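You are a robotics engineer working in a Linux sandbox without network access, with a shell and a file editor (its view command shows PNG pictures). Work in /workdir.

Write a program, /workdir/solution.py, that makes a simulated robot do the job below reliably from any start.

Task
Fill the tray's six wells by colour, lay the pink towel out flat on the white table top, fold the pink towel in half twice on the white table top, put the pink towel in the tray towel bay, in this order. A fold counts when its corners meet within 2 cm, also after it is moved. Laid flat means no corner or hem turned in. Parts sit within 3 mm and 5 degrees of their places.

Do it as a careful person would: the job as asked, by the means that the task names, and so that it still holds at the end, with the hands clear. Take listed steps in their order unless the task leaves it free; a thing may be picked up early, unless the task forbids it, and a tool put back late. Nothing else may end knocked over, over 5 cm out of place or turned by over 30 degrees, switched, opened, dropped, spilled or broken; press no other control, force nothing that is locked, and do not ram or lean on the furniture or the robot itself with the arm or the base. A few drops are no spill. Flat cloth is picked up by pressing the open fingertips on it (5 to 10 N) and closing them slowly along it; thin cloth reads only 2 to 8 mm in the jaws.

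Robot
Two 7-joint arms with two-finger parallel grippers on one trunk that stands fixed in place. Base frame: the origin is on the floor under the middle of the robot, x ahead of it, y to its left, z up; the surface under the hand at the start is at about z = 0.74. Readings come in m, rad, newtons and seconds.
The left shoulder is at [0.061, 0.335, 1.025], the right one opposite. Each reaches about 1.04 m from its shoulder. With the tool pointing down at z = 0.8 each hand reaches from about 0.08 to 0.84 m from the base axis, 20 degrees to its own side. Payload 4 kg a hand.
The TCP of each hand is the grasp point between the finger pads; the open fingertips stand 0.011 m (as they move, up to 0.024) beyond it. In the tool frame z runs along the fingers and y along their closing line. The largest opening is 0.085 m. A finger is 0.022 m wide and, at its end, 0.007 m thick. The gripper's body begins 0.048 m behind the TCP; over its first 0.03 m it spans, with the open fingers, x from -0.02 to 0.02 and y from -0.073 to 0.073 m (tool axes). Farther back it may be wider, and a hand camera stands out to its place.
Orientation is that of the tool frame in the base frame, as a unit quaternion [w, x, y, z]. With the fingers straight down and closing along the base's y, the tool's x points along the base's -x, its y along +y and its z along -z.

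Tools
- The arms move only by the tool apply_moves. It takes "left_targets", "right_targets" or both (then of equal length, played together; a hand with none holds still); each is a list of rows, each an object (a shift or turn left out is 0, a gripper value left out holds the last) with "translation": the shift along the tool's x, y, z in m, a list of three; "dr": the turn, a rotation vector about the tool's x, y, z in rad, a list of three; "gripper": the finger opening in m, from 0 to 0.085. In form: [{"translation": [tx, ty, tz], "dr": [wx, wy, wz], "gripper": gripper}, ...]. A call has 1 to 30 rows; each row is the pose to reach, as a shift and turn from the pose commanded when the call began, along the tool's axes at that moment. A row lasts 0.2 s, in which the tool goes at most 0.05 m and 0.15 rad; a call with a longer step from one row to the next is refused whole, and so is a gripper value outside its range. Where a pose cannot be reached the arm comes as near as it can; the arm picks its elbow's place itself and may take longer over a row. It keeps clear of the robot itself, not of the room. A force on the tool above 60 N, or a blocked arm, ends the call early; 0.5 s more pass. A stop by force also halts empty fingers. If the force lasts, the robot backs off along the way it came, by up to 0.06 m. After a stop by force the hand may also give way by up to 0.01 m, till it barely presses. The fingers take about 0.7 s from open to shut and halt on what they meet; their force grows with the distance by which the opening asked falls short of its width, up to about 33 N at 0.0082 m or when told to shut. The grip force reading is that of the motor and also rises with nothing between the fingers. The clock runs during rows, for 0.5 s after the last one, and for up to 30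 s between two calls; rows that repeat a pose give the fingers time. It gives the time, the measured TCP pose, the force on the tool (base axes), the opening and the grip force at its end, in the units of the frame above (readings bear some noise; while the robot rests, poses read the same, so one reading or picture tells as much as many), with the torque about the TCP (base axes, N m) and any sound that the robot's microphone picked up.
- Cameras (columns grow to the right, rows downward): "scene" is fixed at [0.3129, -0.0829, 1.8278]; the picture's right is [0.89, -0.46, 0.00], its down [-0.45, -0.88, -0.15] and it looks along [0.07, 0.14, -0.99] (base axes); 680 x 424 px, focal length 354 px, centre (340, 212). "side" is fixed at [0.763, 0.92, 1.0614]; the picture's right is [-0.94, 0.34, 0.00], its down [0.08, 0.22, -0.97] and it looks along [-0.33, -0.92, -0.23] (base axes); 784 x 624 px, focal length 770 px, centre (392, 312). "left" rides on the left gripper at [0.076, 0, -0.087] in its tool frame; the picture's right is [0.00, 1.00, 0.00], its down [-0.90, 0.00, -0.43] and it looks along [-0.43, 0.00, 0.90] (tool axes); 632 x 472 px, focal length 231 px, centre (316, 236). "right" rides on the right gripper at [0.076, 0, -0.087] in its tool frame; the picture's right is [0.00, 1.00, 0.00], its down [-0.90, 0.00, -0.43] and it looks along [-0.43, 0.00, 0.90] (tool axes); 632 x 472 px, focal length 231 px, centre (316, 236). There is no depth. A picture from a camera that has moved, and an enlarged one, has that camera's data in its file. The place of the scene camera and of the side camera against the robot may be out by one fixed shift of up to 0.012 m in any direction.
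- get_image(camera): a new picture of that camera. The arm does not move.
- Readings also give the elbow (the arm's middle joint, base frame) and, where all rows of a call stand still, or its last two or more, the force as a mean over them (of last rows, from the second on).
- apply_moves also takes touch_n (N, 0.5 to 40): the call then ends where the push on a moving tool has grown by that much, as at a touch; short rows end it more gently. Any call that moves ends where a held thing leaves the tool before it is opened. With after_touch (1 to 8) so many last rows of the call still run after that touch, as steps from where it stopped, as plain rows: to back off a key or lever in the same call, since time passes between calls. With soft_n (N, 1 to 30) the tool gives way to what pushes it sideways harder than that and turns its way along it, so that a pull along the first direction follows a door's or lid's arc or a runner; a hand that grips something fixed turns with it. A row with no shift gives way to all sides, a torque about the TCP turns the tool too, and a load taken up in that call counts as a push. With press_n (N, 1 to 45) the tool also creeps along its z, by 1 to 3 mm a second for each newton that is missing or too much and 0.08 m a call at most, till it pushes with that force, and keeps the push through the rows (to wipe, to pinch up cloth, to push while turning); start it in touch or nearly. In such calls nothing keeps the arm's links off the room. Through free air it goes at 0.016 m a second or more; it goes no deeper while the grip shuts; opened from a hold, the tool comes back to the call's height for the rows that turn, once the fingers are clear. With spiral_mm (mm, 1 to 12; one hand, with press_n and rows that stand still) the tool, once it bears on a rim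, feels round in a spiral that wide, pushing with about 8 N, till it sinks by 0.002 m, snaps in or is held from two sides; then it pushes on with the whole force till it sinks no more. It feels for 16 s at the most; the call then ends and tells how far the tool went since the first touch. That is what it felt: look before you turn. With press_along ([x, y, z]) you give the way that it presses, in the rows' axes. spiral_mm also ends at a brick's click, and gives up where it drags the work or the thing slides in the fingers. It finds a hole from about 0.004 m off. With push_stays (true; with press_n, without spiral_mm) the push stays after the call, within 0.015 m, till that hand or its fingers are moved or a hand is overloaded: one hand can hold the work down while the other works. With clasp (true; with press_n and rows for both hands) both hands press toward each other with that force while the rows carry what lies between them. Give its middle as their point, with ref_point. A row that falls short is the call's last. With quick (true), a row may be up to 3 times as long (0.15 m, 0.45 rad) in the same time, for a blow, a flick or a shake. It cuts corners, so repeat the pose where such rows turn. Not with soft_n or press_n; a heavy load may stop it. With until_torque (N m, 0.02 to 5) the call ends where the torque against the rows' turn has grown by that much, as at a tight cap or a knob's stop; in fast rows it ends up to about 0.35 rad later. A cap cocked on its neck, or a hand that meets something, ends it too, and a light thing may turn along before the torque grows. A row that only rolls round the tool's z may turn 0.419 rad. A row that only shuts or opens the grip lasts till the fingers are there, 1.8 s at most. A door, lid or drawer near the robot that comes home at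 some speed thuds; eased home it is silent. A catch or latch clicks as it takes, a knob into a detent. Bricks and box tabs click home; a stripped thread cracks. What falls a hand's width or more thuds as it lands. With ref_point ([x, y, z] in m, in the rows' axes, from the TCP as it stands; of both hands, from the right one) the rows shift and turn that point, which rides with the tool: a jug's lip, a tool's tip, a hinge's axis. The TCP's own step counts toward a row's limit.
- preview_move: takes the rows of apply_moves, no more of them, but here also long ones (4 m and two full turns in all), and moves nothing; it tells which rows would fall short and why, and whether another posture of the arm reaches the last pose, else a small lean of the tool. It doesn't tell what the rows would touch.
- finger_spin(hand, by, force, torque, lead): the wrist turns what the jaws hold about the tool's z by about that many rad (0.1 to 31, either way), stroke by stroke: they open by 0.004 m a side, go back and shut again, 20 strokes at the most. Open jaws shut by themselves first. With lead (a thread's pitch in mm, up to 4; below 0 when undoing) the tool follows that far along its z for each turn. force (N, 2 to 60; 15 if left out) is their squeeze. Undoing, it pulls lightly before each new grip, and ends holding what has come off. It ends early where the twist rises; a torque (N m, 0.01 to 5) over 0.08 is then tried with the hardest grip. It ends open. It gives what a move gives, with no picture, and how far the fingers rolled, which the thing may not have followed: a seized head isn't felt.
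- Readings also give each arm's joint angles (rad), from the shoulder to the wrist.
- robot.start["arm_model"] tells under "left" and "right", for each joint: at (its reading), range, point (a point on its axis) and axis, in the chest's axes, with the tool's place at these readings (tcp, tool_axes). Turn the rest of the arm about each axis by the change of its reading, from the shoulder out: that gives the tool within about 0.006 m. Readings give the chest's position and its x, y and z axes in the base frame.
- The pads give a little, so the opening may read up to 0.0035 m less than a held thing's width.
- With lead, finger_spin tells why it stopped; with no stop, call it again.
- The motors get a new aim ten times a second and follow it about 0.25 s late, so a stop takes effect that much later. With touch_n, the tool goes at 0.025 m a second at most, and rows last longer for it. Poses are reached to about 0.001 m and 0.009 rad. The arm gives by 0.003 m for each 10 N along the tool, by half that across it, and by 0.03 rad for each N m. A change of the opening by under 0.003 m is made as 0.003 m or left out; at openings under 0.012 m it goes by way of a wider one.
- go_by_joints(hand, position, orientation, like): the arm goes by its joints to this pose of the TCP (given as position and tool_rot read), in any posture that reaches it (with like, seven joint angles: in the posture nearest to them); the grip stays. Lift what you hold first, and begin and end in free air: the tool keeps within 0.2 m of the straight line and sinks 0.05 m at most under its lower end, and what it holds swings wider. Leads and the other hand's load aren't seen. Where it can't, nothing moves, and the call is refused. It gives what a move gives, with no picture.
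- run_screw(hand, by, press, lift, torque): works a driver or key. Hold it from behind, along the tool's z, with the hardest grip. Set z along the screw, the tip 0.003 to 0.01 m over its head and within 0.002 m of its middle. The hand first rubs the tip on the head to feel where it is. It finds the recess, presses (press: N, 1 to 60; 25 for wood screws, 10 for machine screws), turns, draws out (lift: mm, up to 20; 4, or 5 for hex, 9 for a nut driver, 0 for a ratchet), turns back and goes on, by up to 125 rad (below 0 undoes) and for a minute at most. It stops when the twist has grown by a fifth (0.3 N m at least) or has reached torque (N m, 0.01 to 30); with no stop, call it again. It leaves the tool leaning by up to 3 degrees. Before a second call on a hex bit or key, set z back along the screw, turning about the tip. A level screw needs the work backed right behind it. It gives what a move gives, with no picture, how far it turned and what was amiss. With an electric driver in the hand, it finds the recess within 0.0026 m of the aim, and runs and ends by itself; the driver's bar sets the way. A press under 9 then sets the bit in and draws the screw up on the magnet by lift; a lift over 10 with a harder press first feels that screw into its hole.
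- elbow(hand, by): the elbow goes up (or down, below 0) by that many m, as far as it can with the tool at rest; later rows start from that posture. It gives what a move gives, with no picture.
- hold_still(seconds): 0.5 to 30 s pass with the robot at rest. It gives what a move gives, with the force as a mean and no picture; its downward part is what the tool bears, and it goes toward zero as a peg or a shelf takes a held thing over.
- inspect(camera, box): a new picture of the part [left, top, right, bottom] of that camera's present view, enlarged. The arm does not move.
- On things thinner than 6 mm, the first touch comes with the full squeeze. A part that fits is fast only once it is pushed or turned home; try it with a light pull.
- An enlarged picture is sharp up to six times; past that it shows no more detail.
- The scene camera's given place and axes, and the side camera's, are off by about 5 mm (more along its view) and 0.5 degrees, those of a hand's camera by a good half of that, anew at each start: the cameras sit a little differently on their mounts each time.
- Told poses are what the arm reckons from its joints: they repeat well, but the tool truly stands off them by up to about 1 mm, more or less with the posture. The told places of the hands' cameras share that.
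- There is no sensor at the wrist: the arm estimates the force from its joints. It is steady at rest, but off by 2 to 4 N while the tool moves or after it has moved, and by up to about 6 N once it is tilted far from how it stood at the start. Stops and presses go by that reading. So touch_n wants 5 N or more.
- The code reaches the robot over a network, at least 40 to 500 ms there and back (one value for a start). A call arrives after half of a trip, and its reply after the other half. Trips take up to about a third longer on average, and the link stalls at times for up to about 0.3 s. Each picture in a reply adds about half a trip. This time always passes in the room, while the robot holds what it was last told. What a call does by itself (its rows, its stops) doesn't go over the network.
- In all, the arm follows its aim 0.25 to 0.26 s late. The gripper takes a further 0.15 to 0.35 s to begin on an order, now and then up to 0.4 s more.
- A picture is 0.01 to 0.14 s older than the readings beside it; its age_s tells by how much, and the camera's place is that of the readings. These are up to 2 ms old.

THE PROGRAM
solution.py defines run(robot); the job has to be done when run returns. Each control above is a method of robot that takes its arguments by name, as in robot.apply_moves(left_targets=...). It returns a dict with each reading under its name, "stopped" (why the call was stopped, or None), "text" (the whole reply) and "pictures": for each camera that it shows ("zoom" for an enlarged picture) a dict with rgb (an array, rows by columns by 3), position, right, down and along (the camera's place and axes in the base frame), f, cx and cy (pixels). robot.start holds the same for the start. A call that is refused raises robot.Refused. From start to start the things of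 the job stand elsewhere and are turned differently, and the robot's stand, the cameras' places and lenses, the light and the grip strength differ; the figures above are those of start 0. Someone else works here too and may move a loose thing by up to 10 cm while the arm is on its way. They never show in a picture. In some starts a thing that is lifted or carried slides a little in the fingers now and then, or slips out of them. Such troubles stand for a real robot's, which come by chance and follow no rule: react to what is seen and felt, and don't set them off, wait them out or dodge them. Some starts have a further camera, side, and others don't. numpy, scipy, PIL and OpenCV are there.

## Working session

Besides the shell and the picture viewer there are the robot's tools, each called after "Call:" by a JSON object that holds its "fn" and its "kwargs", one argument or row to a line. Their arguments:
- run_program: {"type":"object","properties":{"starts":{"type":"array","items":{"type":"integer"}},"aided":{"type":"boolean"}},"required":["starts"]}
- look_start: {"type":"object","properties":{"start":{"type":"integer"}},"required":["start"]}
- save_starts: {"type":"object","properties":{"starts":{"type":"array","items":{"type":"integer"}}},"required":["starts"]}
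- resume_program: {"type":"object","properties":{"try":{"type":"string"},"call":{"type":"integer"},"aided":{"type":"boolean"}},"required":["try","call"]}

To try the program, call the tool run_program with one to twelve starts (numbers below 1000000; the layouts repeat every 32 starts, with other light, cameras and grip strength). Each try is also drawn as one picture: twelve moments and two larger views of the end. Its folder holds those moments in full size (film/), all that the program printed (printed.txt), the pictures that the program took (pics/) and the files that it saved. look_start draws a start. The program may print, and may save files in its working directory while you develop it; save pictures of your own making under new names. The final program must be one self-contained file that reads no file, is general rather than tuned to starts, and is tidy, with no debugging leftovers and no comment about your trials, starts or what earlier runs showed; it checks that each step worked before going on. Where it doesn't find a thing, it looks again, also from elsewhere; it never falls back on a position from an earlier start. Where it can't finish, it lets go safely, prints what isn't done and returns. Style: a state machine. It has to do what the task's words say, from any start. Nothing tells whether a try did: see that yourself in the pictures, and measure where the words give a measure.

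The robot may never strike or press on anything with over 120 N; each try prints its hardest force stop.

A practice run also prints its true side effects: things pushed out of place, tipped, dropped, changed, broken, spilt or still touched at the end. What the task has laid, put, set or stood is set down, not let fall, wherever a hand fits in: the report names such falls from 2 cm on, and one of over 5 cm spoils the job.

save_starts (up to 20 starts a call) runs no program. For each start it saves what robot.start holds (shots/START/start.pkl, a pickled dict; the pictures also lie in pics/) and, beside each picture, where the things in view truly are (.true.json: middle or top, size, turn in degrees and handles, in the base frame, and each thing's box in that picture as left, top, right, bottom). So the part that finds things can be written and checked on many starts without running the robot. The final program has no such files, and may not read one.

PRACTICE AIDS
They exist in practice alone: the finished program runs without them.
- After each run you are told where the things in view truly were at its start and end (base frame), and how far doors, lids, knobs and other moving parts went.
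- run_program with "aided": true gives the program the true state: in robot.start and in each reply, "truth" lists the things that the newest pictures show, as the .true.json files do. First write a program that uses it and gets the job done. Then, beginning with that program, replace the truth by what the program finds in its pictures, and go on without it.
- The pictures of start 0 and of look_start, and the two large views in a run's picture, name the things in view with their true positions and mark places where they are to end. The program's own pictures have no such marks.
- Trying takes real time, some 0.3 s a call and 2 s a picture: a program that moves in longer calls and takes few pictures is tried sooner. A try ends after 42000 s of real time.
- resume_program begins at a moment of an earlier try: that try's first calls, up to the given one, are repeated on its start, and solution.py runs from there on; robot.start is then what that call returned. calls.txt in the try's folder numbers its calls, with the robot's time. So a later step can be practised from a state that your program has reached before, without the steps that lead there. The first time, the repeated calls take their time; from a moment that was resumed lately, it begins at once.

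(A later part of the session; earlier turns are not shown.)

View /workdir/dev/m1.png

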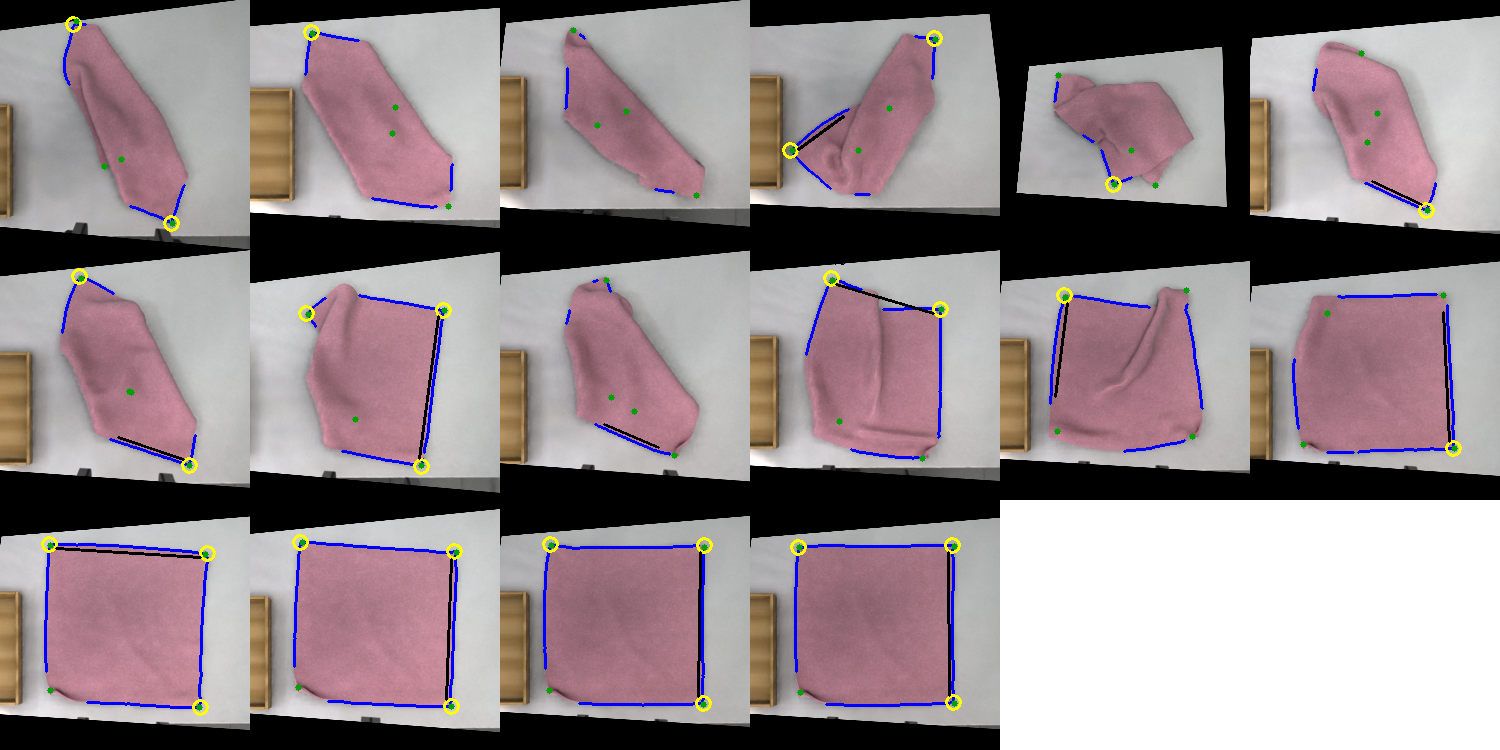

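```bash
cd /workdir; ls dev dev/src; wc dev/src/*
```

```text
dev:
build.py
c1.py
c2.py
cams.py
col.py
counter
dbg.py
e1.py
e10.py
e11.py
e12.py
e13.py
e14.py
e15.py
e16.py
e17.py
e18.py
e19.py
e2.py
e20.py
e21.py
e22.py
e23.py
e24.py
e3.py
e30.py
e31.py
e40.py
e41.py
e42.py
e43.py
e44.py
e45.py
e46.py
e47.py
e48.py
e50.py
e51.py
e52.py
e53.py
ed.py
ex.py
f2.py
f3.py
f4.py
f5.py
f6.py
f7.py
f8.py
f9.py
fits.pkl
last.sh
lib0.py
m1.png
m2.png
mk.sh
mont.py
off.py
old70.py
r1.py
r2.py
res.sh
sh.sh
show.sh
sol.py
sp.py
src
src_ctx10
src_ctx9
summ.py
summ2.py
t1.py
t10.py
t11.py
t12.out
t12.py
t13.py
t15.py
t16.py
t17.py
t18.py
t19.py
t2.py
t20.py
t21.py
t22.py
t23.py
t24.py
t25.py
t3.py
t4.py
t5.py
t6.py
t7.py
t8.py
t9.py
util.py
xf.py
xg.py
xl.py

dev/src:
00_head.py
10_motion.py
20_vision.py
30_things.py
35_astray.py
40_wells.py
45_rescue.py
50_relief.py
60_spread.py
70_fold.py
90_job.py
    68    240   1791 dev/src/00_head.py
   222   1195  10364 dev/src/10_motion.py
   259   1635  13212 dev/src/20_vision.py
   319   1820  15357 dev/src/30_things.py
   126    816   6470 dev/src/35_astray.py
   405   2275  21258 dev/src/40_wells.py
   168   1091   9836 dev/src/45_rescue.py
   203   1382  11181 dev/src/50_relief.py
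   367   2200  19428 dev/src/60_spread.py
   321   2150  18941 dev/src/70_fold.py
    67    297   3144 dev/src/90_job.py
  2525  15101 130982 total
```

```bash
cd /workdir/dev; cat src/60_spread.py
```

```text
# ------------------------------------------------------------------ handling cloth

PINCH_OPENING = 0.040
PINCH_FORCE = 6.5
HOVER = 0.06
EMPTY_JAWS = 0.0015
PATCH = 0.03                                # half the side of a piece of outline that is followed
BEST_WORK_PLACE = np.array([0.49, 0.0])     # where both hands reach all of the towel
FORWARD = np.array([1.0, 0.0])


def tips_at(xy, z, yaw, lean=(0.0, 0.0), opening=0.005):
    """The pose with the fingertips at a place."""
    pose = Pose(at_height(xy, z), yaw, lean)
    return pose.but(by=-pose.rot[:, 2] * tip_length(opening))


def closing_yaw(direction):
    """A yaw at which the jaws close along a level direction."""
    return angle_of(direction) - math.pi / 2


def hand_points(pose):
    """Points on the hand's boxes, for keeping the other hand off them."""
    shares = np.array(list(itertools.product((0, 1), (0, 1), (0, 0.33, 0.67, 1))))
    boxes = hand_boxes(PINCH_OPENING)
    return pose.xyz + (boxes[:, :1] + shares * (boxes[:, 1:] - boxes[:, :1])).reshape(-1, 3) @ pose.rot.T


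def together(steps):
    return {h: [step[h] for step in steps] for h in steps[0]}


def turning(start, end, count=6):
    """Steps from one pair of poses to another in which the hands come no nearer or farther on the way."""
    first, last = ((poses["left"].xyz - poses["right"].xyz)[:2] for poses in (start, end))
    steps = []
    for share in np.linspace(0, 1, count + 1)[1:]:
        step = {h: start[h].towards(end[h], share) for h in HANDS}
        middle = (step["left"].xyz + step["right"].xyz) / 2
        angle = angle_of(first) + share * nearest_turn(angle_of(last) - angle_of(first), 0)
        half = at_height(heading(angle) * ((1 - share) * norm(first) + share * norm(last)) / 2, 0.0)
        steps.append({h: step[h].but(xyz=middle + side * half) for h, side in zip(HANDS, (1, -1))})
    return steps


class ClothHands:
    """Pinching, holding and letting go of cloth, and looking at it."""

    def __init__(self, arms, eyes):
        self.arms, self.eyes = arms, eyes
        self.table_z = eyes.table_z
        self.towel_at = None
        self.latest = None          # the latest relief
        self.top_hem = None         # two spots on the uppermost hem of a fold that has to be undone

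    def within_reach(self, paths):
        return {h: [self.arms.leant_into_reach(h, pose) for pose in path] for h, path in paths.items()}

    def fly(self, goals, height=0.20):
        """Takes empty hands up, across and down to their goals."""
        def path(now, goal):
            far = norm((goal.xyz - now.xyz)[:2]) > 0.08 or now.turn_to(goal) > 0.5
            ends = [p.but(z=max(p.xyz[2], self.table_z + (height if far else HOVER))) for p in (now, goal)]
            return [ends[0].towards(ends[1], k / 5) for k in range(6)] + [goal]
        self.arms.cross(goals, lambda: self.within_reach({h: path(self.arms.aim[h], goal) for h, goal in goals.items()}))

    def aside(self, hand):
        """The pose of a hand that is out of the way."""
        xy = (0.36, 0.56 if hand == "left" else -0.66)
        yaw = np.clip(self.arms.aim[hand].yaw, *(self.arms.middle_yaw(hand, xy) + np.array([-1.9, 1.9])))
        return Pose(at_height(xy, self.table_z + 0.32), yaw)

    # -- looking

    def towel_bounds(self, view):
        """The corners of a box round the towel, if a view shows it."""
        places = grid((0.12, -0.85), (1.1, 0.7), 0.005)
        patch = largest_patch(plan_map([view], "pink", places, self.table_z + 2 * LAYER) > 0.5)
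        return (places[patch].min(0), places[patch].max(0)) if patch.sum() > 200 else None

    def find_towel(self):
        """Looks where the towel was last seen, then over the whole table. Returns a box round it."""
        known = [] if self.towel_at is None else [self.towel_at]
        for xy in known + [np.array(xy) for xy in ((0.62, 0.2), (0.5, -0.15), (0.45, 0.4))]:
            for _ in range(3):
                self.fly({"left": self.eyes.facing(xy, 0.44)[0], "right": self.aside("right")})
                bounds = self.towel_bounds(self.eyes.look("left"))
                if bounds is None:
                    break
                self.towel_at = np.mean(bounds, 0)
                if norm(self.towel_at - xy) < 0.08:
                    return bounds
                xy = self.towel_at
        raise Setback("the towel is not in sight")

    def relief(self):
        """Measures the towel in three enlarged pictures from different places."""
        low, high = self.find_towel()
        low, high = low - 0.025, high + 0.025
        box = at_height(list(itertools.product(*zip(low, high))), self.table_z + LAYER)
        distance = np.clip(1.15 * (high - low).max(), 0.28, 0.44)
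        views = []
        for pose in self.eyes.facing(self.towel_at, distance, 0.15 * heading(np.radians([0, 120, 240]))):
            self.arms.go({"left": pose})
            views.append(self.eyes.close_up(self.eyes.look("left"), "left", box, margin=0))
        self.latest = Relief(views, low, high, self.table_z)
        keep(self.latest, low, high)
        return self.latest

    # -- choosing poses

    def leanings(self, hand, spot, yaw, z):
        """The reachable poses with the open fingertips round a spot, each with what its lean costs."""
        options = []
        for roll, pitch in itertools.product((0, 0.17, -0.17, 0.35, -0.35, 0.5, -0.5), (0, 0.12, -0.12, 0.24)):
            pose = tips_at(spot.xy, z, yaw, roll * left_of(spot.inward) + pitch * spot.inward, PINCH_OPENING)
            if self.arms.reaches(hand, pose) and self.arms.reaches(hand, pose.but(by=UP * HOVER)):
                options.append((abs(roll) + 3 * abs(pitch), pose))
        return options

    def apart(self, left, right):
        """Whether the hands, and the arms as seen from above, are clear of each other."""
        arms = [np.linspace(self.arms.shoulder[h], p.xyz - WRIST_TO_TCP * p.rot[:, 2], 12)[:, :2]
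                for h, p in zip(HANDS, (left, right))]
        return (norm(arms[0][:, None] - arms[1]).min() > 0.17
                and left.clearance(PINCH_OPENING, hand_points(right)).min() > 0.02
                and right.clearance(PINCH_OPENING, hand_points(left)).min() > 0.02)

    def side_by_side(self, spots, yaws, z):
        """The cost and the poses of the least leaning way to have both hands at their spots."""
        options = itertools.product(*(self.leanings(h, spots[h], yaws[h], z) for h in HANDS))
        for (a, left), (b, right) in sorted(options, key=lambda o: o[0][0] ** 2 + o[1][0] ** 2)[:120]:
            if self.apart(left, right):
                return a + b, {"left": left, "right": right}
        return math.inf, None

    # -- pinching

    def cover_round(self, hand, xy, half):
        """Maps of where a hand's camera sees cloth round a place, and of where it sees at all."""
        places = at_height(grid(xy - half, xy + half, CELL), self.table_z + LAYER)
        view = self.eyes.close_up(self.eyes.look(hand), hand, places[::10, ::10])
        pixels = view.project(places)
        return view.sample(view.mask("pink"), pixels), view.sees(pixels).astype(np.float32)

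    def displacement(self, hand, patch, xy, reach):
        """How far from its place a hand's camera sees the piece of outline that a map of the cloth shows."""
        shown, seen = self.cover_round(hand, xy, PATCH + reach)
        misses = (cv2.matchTemplate(seen - shown, patch, cv2.TM_CCORR) + cv2.matchTemplate(shown, 1 - patch, cv2.TM_CCORR)
                  + 0.1 * cv2.matchTemplate(1 - seen, np.ones_like(patch), cv2.TM_CCORR)) / patch.size
        offset = np.array(np.unravel_index(misses.argmin(), misses.shape)) * CELL - reach
        note('displacement', hand, offset * 1000, misses.min(), seen.mean())
        if misses.min() > 0.1 or np.abs(offset).max() > reach - 2 * CELL:
            raise Setback("the towel is not where it was")
        return offset

    def nip(self, poses, opening=PINCH_OPENING, force=PINCH_FORCE):
        """Presses the open fingertips on the cloth and closes them along it. Returns the hands that are empty."""
        arms = self.arms
        self.fly({h: pose.but(by=UP * HOVER, grip=opening) for h, pose in poses.items()})
        arms.go({h: pose.but(by=UP * 0.008) for h, pose in poses.items()}, speed=0.15, rest=2)
        idle = {h: np.clip(arms.reading[h + "_force"][2], -1, 3) for h in poses}
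        press = force + float(np.mean(list(idle.values())))
        for _ in range(4):
            arms.go({h: arms.aim[h].but() for h in poses}, rest=4, press_n=press)
            if all(arms.reading[h + "_force"][2] - idle[h] > force / 2 for h in poses):
                break
        arms.go({h: arms.aim[h].but(grip=0.0) for h in poses}, press_n=press)
        note('pinched', {h: arms.width(h) for h in poses}, idle)
        return [h for h in poses if arms.width(h) < EMPTY_JAWS]

    def pinch(self, poses, opening=PINCH_OPENING, force=PINCH_FORCE):
        empty = self.nip(poses, opening, force)
        if empty:
            self.nip({h: poses[h] for h in empty}, opening, 9.5)
        self.check_hold(poses)

    def check_hold(self, hands):
        for hand in hands:
            if self.arms.width(hand) < EMPTY_JAWS:
                raise Setback(f"the {hand} hand has no hold on the towel")

    def unpinch(self, hand, opening, shift, force):
        """Presses a held ridge down and opens the jaws while the hand shifts, which draws the ridge flat."""
        arms, width = self.arms, self.arms.width(hand)
        arms.go({hand: arms.aim[hand].but()}, rest=4, press_n=force)
        arms.go({hand: [arms.aim[hand].but(by=at_height(shift, 0.0) * np.clip((k - 1.5) / 8, 0, 1),
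                                           grip=width + (opening - width) * min(1, k / 8)) for k in range(1, 11)]}, press_n=force)
        arms.go(self.within_reach({hand: [arms.aim[hand].but(by=UP * 0.08)]}))

    def let_go(self, hands, opening=PINCH_OPENING):
        self.arms.go({h: self.arms.aim[h].but(grip=opening) for h in hands})
        self.arms.go(self.within_reach({h: [self.arms.aim[h].but(by=UP * HOVER)] for h in hands}))


# ------------------------------------------------------------------ laying the towel flat

class Spreader:
    """The states that open the towel out. It is lifted by the best hem in sight and drawn
    down onto the table, which bares more of its hems, until it is held by two corners."""

    def __init__(self, cloth):
        self.cloth, self.arms = cloth, cloth.arms
        self.table_z = cloth.table_z
        self.place = None           # the middle of the free room on the table
        self.tray = None
        self.relief = None
        self.plan = None
        self.missed = []            # places where a pinch has failed since the towel last moved
        self.chance = np.random.default_rng(0)

    def find_room(self, tray):
        self.tray = tray
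        self.place = np.array([BEST_WORK_PLACE[0], min(-0.03, tray.top[1] - 0.152 - 0.045 - TOWEL_SIDE / 2)])
        return "look at towel"

    def look(self):
        relief = self.relief = self.cloth.relief()
        in_place = norm(relief.middle - self.place) < 0.07
        note('relief', relief.middle, 'area', relief.area, 'corners', len(relief.corners))
        if in_place and relief.lies_flat():
            return "first fold"
        if self.tray.in_bay(relief.middle):
            return "take out"
        pairs = [pair for pair in relief.hem_pairs() if all(map(self.usable, pair))][:40:3]
        if self.cloth.top_hem:
            pairs, self.cloth.top_hem = [self.cloth.top_hem], None
        if norm(relief.middle - self.place) < 0.2:
            for pair in pairs:
                self.plan = self.plan_for_two(*pair)
                if self.plan:
                    return "spread by two"
        return "spread by one"

    def usable(self, spot):
        return all(norm(spot.xy - xy) > 0.03 for xy in self.missed) and not self.tray.covers(spot.xy, 0.04)

    def take(self, poses):
        try:
            self.cloth.pinch(poses)
        except Setback:
            self.missed += [pose.xyz[:2] + 0.02 * pose.rot[:2, 2] for h, pose in poses.items()
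                            if not EMPTY_JAWS < self.arms.width(h) < 0.03]
            raise
        self.missed = []

    def plan_for_two(self, a, b):
        """The poses that pinch a hem at two spots and those that set it down, or None."""
        plans = []
        for spots, trail in (({"left": a, "right": b}, FORWARD), ({"left": b, "right": a}, -FORWARD)):
            across = spots["left"].xy - spots["right"].xy
            if unit(across)[1] < -0.5:
                continue
            middle = self.place - (TOWEL_SIDE / 2 - 0.02) * trail
            spare = max(0.0, TOWEL_SIDE - 2 * CORNER_INSET - norm(across)) / 2
            middle = middle + [0, spare * (spots["left"].at_corner - spots["right"].at_corner)]
            ends = {h: Spot(middle + [0, side * norm(across) / 2], trail) for h, side in zip(HANDS, (1, -1))}
            for flips in itertools.product((0, math.pi), repeat=2):
                yaws = {h: nearest_turn(closing_yaw(spots[h].inward) + flip, self.arms.middle_yaw(h, spots[h].xy))
                        for h, flip in zip(HANDS, flips)}
                end_yaws = {h: yaws[h] + nearest_turn(angle_of(trail) - angle_of(spots[h].inward), 0) for h in HANDS}
                cost, take = self.cloth.side_by_side(spots, yaws, self.table_z + a.height)
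                if take:
                    end_cost, put = self.cloth.side_by_side(ends, end_yaws, self.table_z + 2 * LAYER)
                    twist = sum((end_yaws[h] - self.arms.middle_yaw(h, ends[h].xy)) ** 2 for h in HANDS)
                    if put:
                        plans.append((cost + 0.5 * end_cost + 0.03 * twist, take, put, trail, a.at_corner and b.at_corner))
        return min(plans, key=lambda plan: plan[0])[1:] if plans else None

    def by_two(self):
        cloth, arms = self.cloth, self.arms
        take, put, trail, whole_hem = self.plan
        note('two', {h: (p.xyz, round(p.yaw, 2), p.lean) for h, p in take.items()}, trail, whole_hem)
        self.take(take)
        hang = TOWEL_SIDE + (0.02 if whole_hem else 0.08)
        put = {h: pose.but(by=-pose.rot[:, 2] * (tip_length(0.005) - tip_length(PINCH_OPENING))) for h, pose in put.items()}

        def over(back, up):
            return {h: pose.but(by=at_height(back * trail, up)) for h, pose in put.items()}
        raised = {h: arms.aim[h].but(by=UP * 0.10) for h in HANDS}
        arms.go(cloth.within_reach(together([raised, *turning(raised, over(0.30, hang))])), rest=2)
        cloth.check_hold(HANDS)
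        peek('hang')
        arms.go(cloth.within_reach(together(
            [over(0.29, 0.30), *(over(s - 0.02, s) for s in (0.25, 0.19, 0.13, 0.07)), over(-0.006, 0.025), put])), speed=0.2)
        cloth.let_go(HANDS)
        cloth.towel_at = self.place
        return "look at towel"

    def lone_spots(self):
        """Spots for one hand: flat corners, then flat hems, then the outline's far ends."""
        relief = self.relief
        spots = [(0.1 + 0.1 * spot.at_corner, spot) for spot, _ in relief.hem_spots()]
        spots += [(0.0, Spot(xy + 0.016 * inward, inward)) for xy, inward in zip(relief.outline[::8], relief.inward[::8])]
        return [spot for _, spot in sorted(
            spots, key=lambda s: -s[0] - norm(s[1].xy - relief.middle) - 0.03 * self.chance.random())]

    def by_one(self):
        cloth, arms = self.cloth, self.arms
        for spot in filter(self.usable, self.lone_spots()):
            jaws = spot.xy + np.outer(np.linspace(0, 0.024, 9), spot.inward)
            z = self.table_z + max(LAYER, np.median(self.relief.value(self.relief.height, jaws)))
            options = [(cost + 0.1 * abs(yaw - arms.middle_yaw(h, spot.xy)), h, pose) for h in HANDS
                       for yaw in [nearest_turn(closing_yaw(spot.inward), arms.middle_yaw(h, spot.xy), math.pi)]
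                       for cost, pose in cloth.leanings(h, spot, yaw, z)]
            if options:
                break
        else:
            self.missed = []
            raise Setback("the towel is out of reach")
        _, hand, take = min(options, key=lambda option: option[0])
        note('one', hand, take.xyz, take.lean, spot.at_corner)
        other = HANDS[hand == "left"]
        cloth.fly({other: cloth.aside(other)})
        self.take({hand: take})
        ends = [(self.place - 0.17 * trail, trail) for trail in heading(np.radians([-35, 35, 145, 215]))]
        xy, trail = min(ends, key=lambda end: abs(take.yaw + nearest_turn(angle_of(end[1]) - angle_of(spot.inward), 0)
                                                  - arms.middle_yaw(hand, end[0]))
                        + 3 * norm(end[0] - arms.shoulder[hand][:2]))
        yaw = take.yaw + nearest_turn(angle_of(trail) - angle_of(spot.inward), 0)
        put = tips_at(xy, self.table_z + 2 * LAYER, yaw)

        def over(back, up):
            return put.but(by=at_height(back * trail, up))
        start = arms.aim[hand]
        lifted = [start.but(by=at_height(0.25 * up * unit(self.place - spot.xy) * [0, 1], up)) for up in (0.1, 0.2, 0.3, 0.42)]
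        arms.go(cloth.within_reach({hand: lifted + [lifted[-1].towards(over(0.36, 0.44), k / 4) for k in range(1, 5)]}), rest=2)
        cloth.check_hold([hand])
        peek('hang')
        arms.go(cloth.within_reach({hand: [over(0.35, 0.39), *(over(s - 0.02, s) for s in (0.31, 0.25, 0.19, 0.13, 0.07)),
                                           over(-0.006, 0.025), put]}), speed=0.2)
        cloth.let_go([hand])
        cloth.towel_at = self.place
        return "look at towel"

    def take_out(self):
        """Takes a towel that has to be folded anew out of the bay."""
        cloth, arms, relief = self.cloth, self.arms, self.relief
        places = relief.low + CELL * np.argwhere(relief.covered)
        places = places[self.tray.in_bay(places, -0.05)]
        if not len(places):
            return "spread by one"
        xy = places[norm(places - relief.oblong()[0][0]).argmin()]
        yaw = nearest_turn(closing_yaw(self.tray.rot[:2, 1]), arms.middle_yaw("left", xy), math.pi)
        cloth.fly({"right": cloth.aside("right")})
        z = self.table_z + max(TRAY_FLOOR + LAYER, relief.value(relief.height, xy))
        cloth.pinch({"left": arms.leant_into_reach("left", tips_at(xy, z, yaw, opening=PINCH_OPENING))})
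        away = at_height(unit(self.place - xy), 0.0)
        arms.go(cloth.within_reach({"left": [arms.aim["left"].but(by=UP * up + 0.3 * up * away) for up in (0.1, 0.2, 0.32)]}))
        return "put down"

    def put_down(self):
        """After a setback: lowers whatever is still held onto the table and lets go."""
        arms, cloth = self.arms, self.cloth
        held = [h for h in HANDS if arms.opening[h] == 0]
        if held:
            middle = np.mean([arms.aim[h].xyz for h in held], 0)
            if middle[2] > self.table_z + 0.08 and any(arms.width(h) >= EMPTY_JAWS for h in held):
                shift = self.place - middle[:2]
                arms.move(cloth.within_reach({h: [arms.aim[h].but(by=at_height(shift, 0.0)), arms.aim[h].but(
                    z=self.table_z + 0.05, by=at_height(shift - 0.1 * FORWARD, 0.0))] for h in held}), speed=0.2)
                cloth.towel_at = self.place
            cloth.let_go(held)
        return "look at towel"
```

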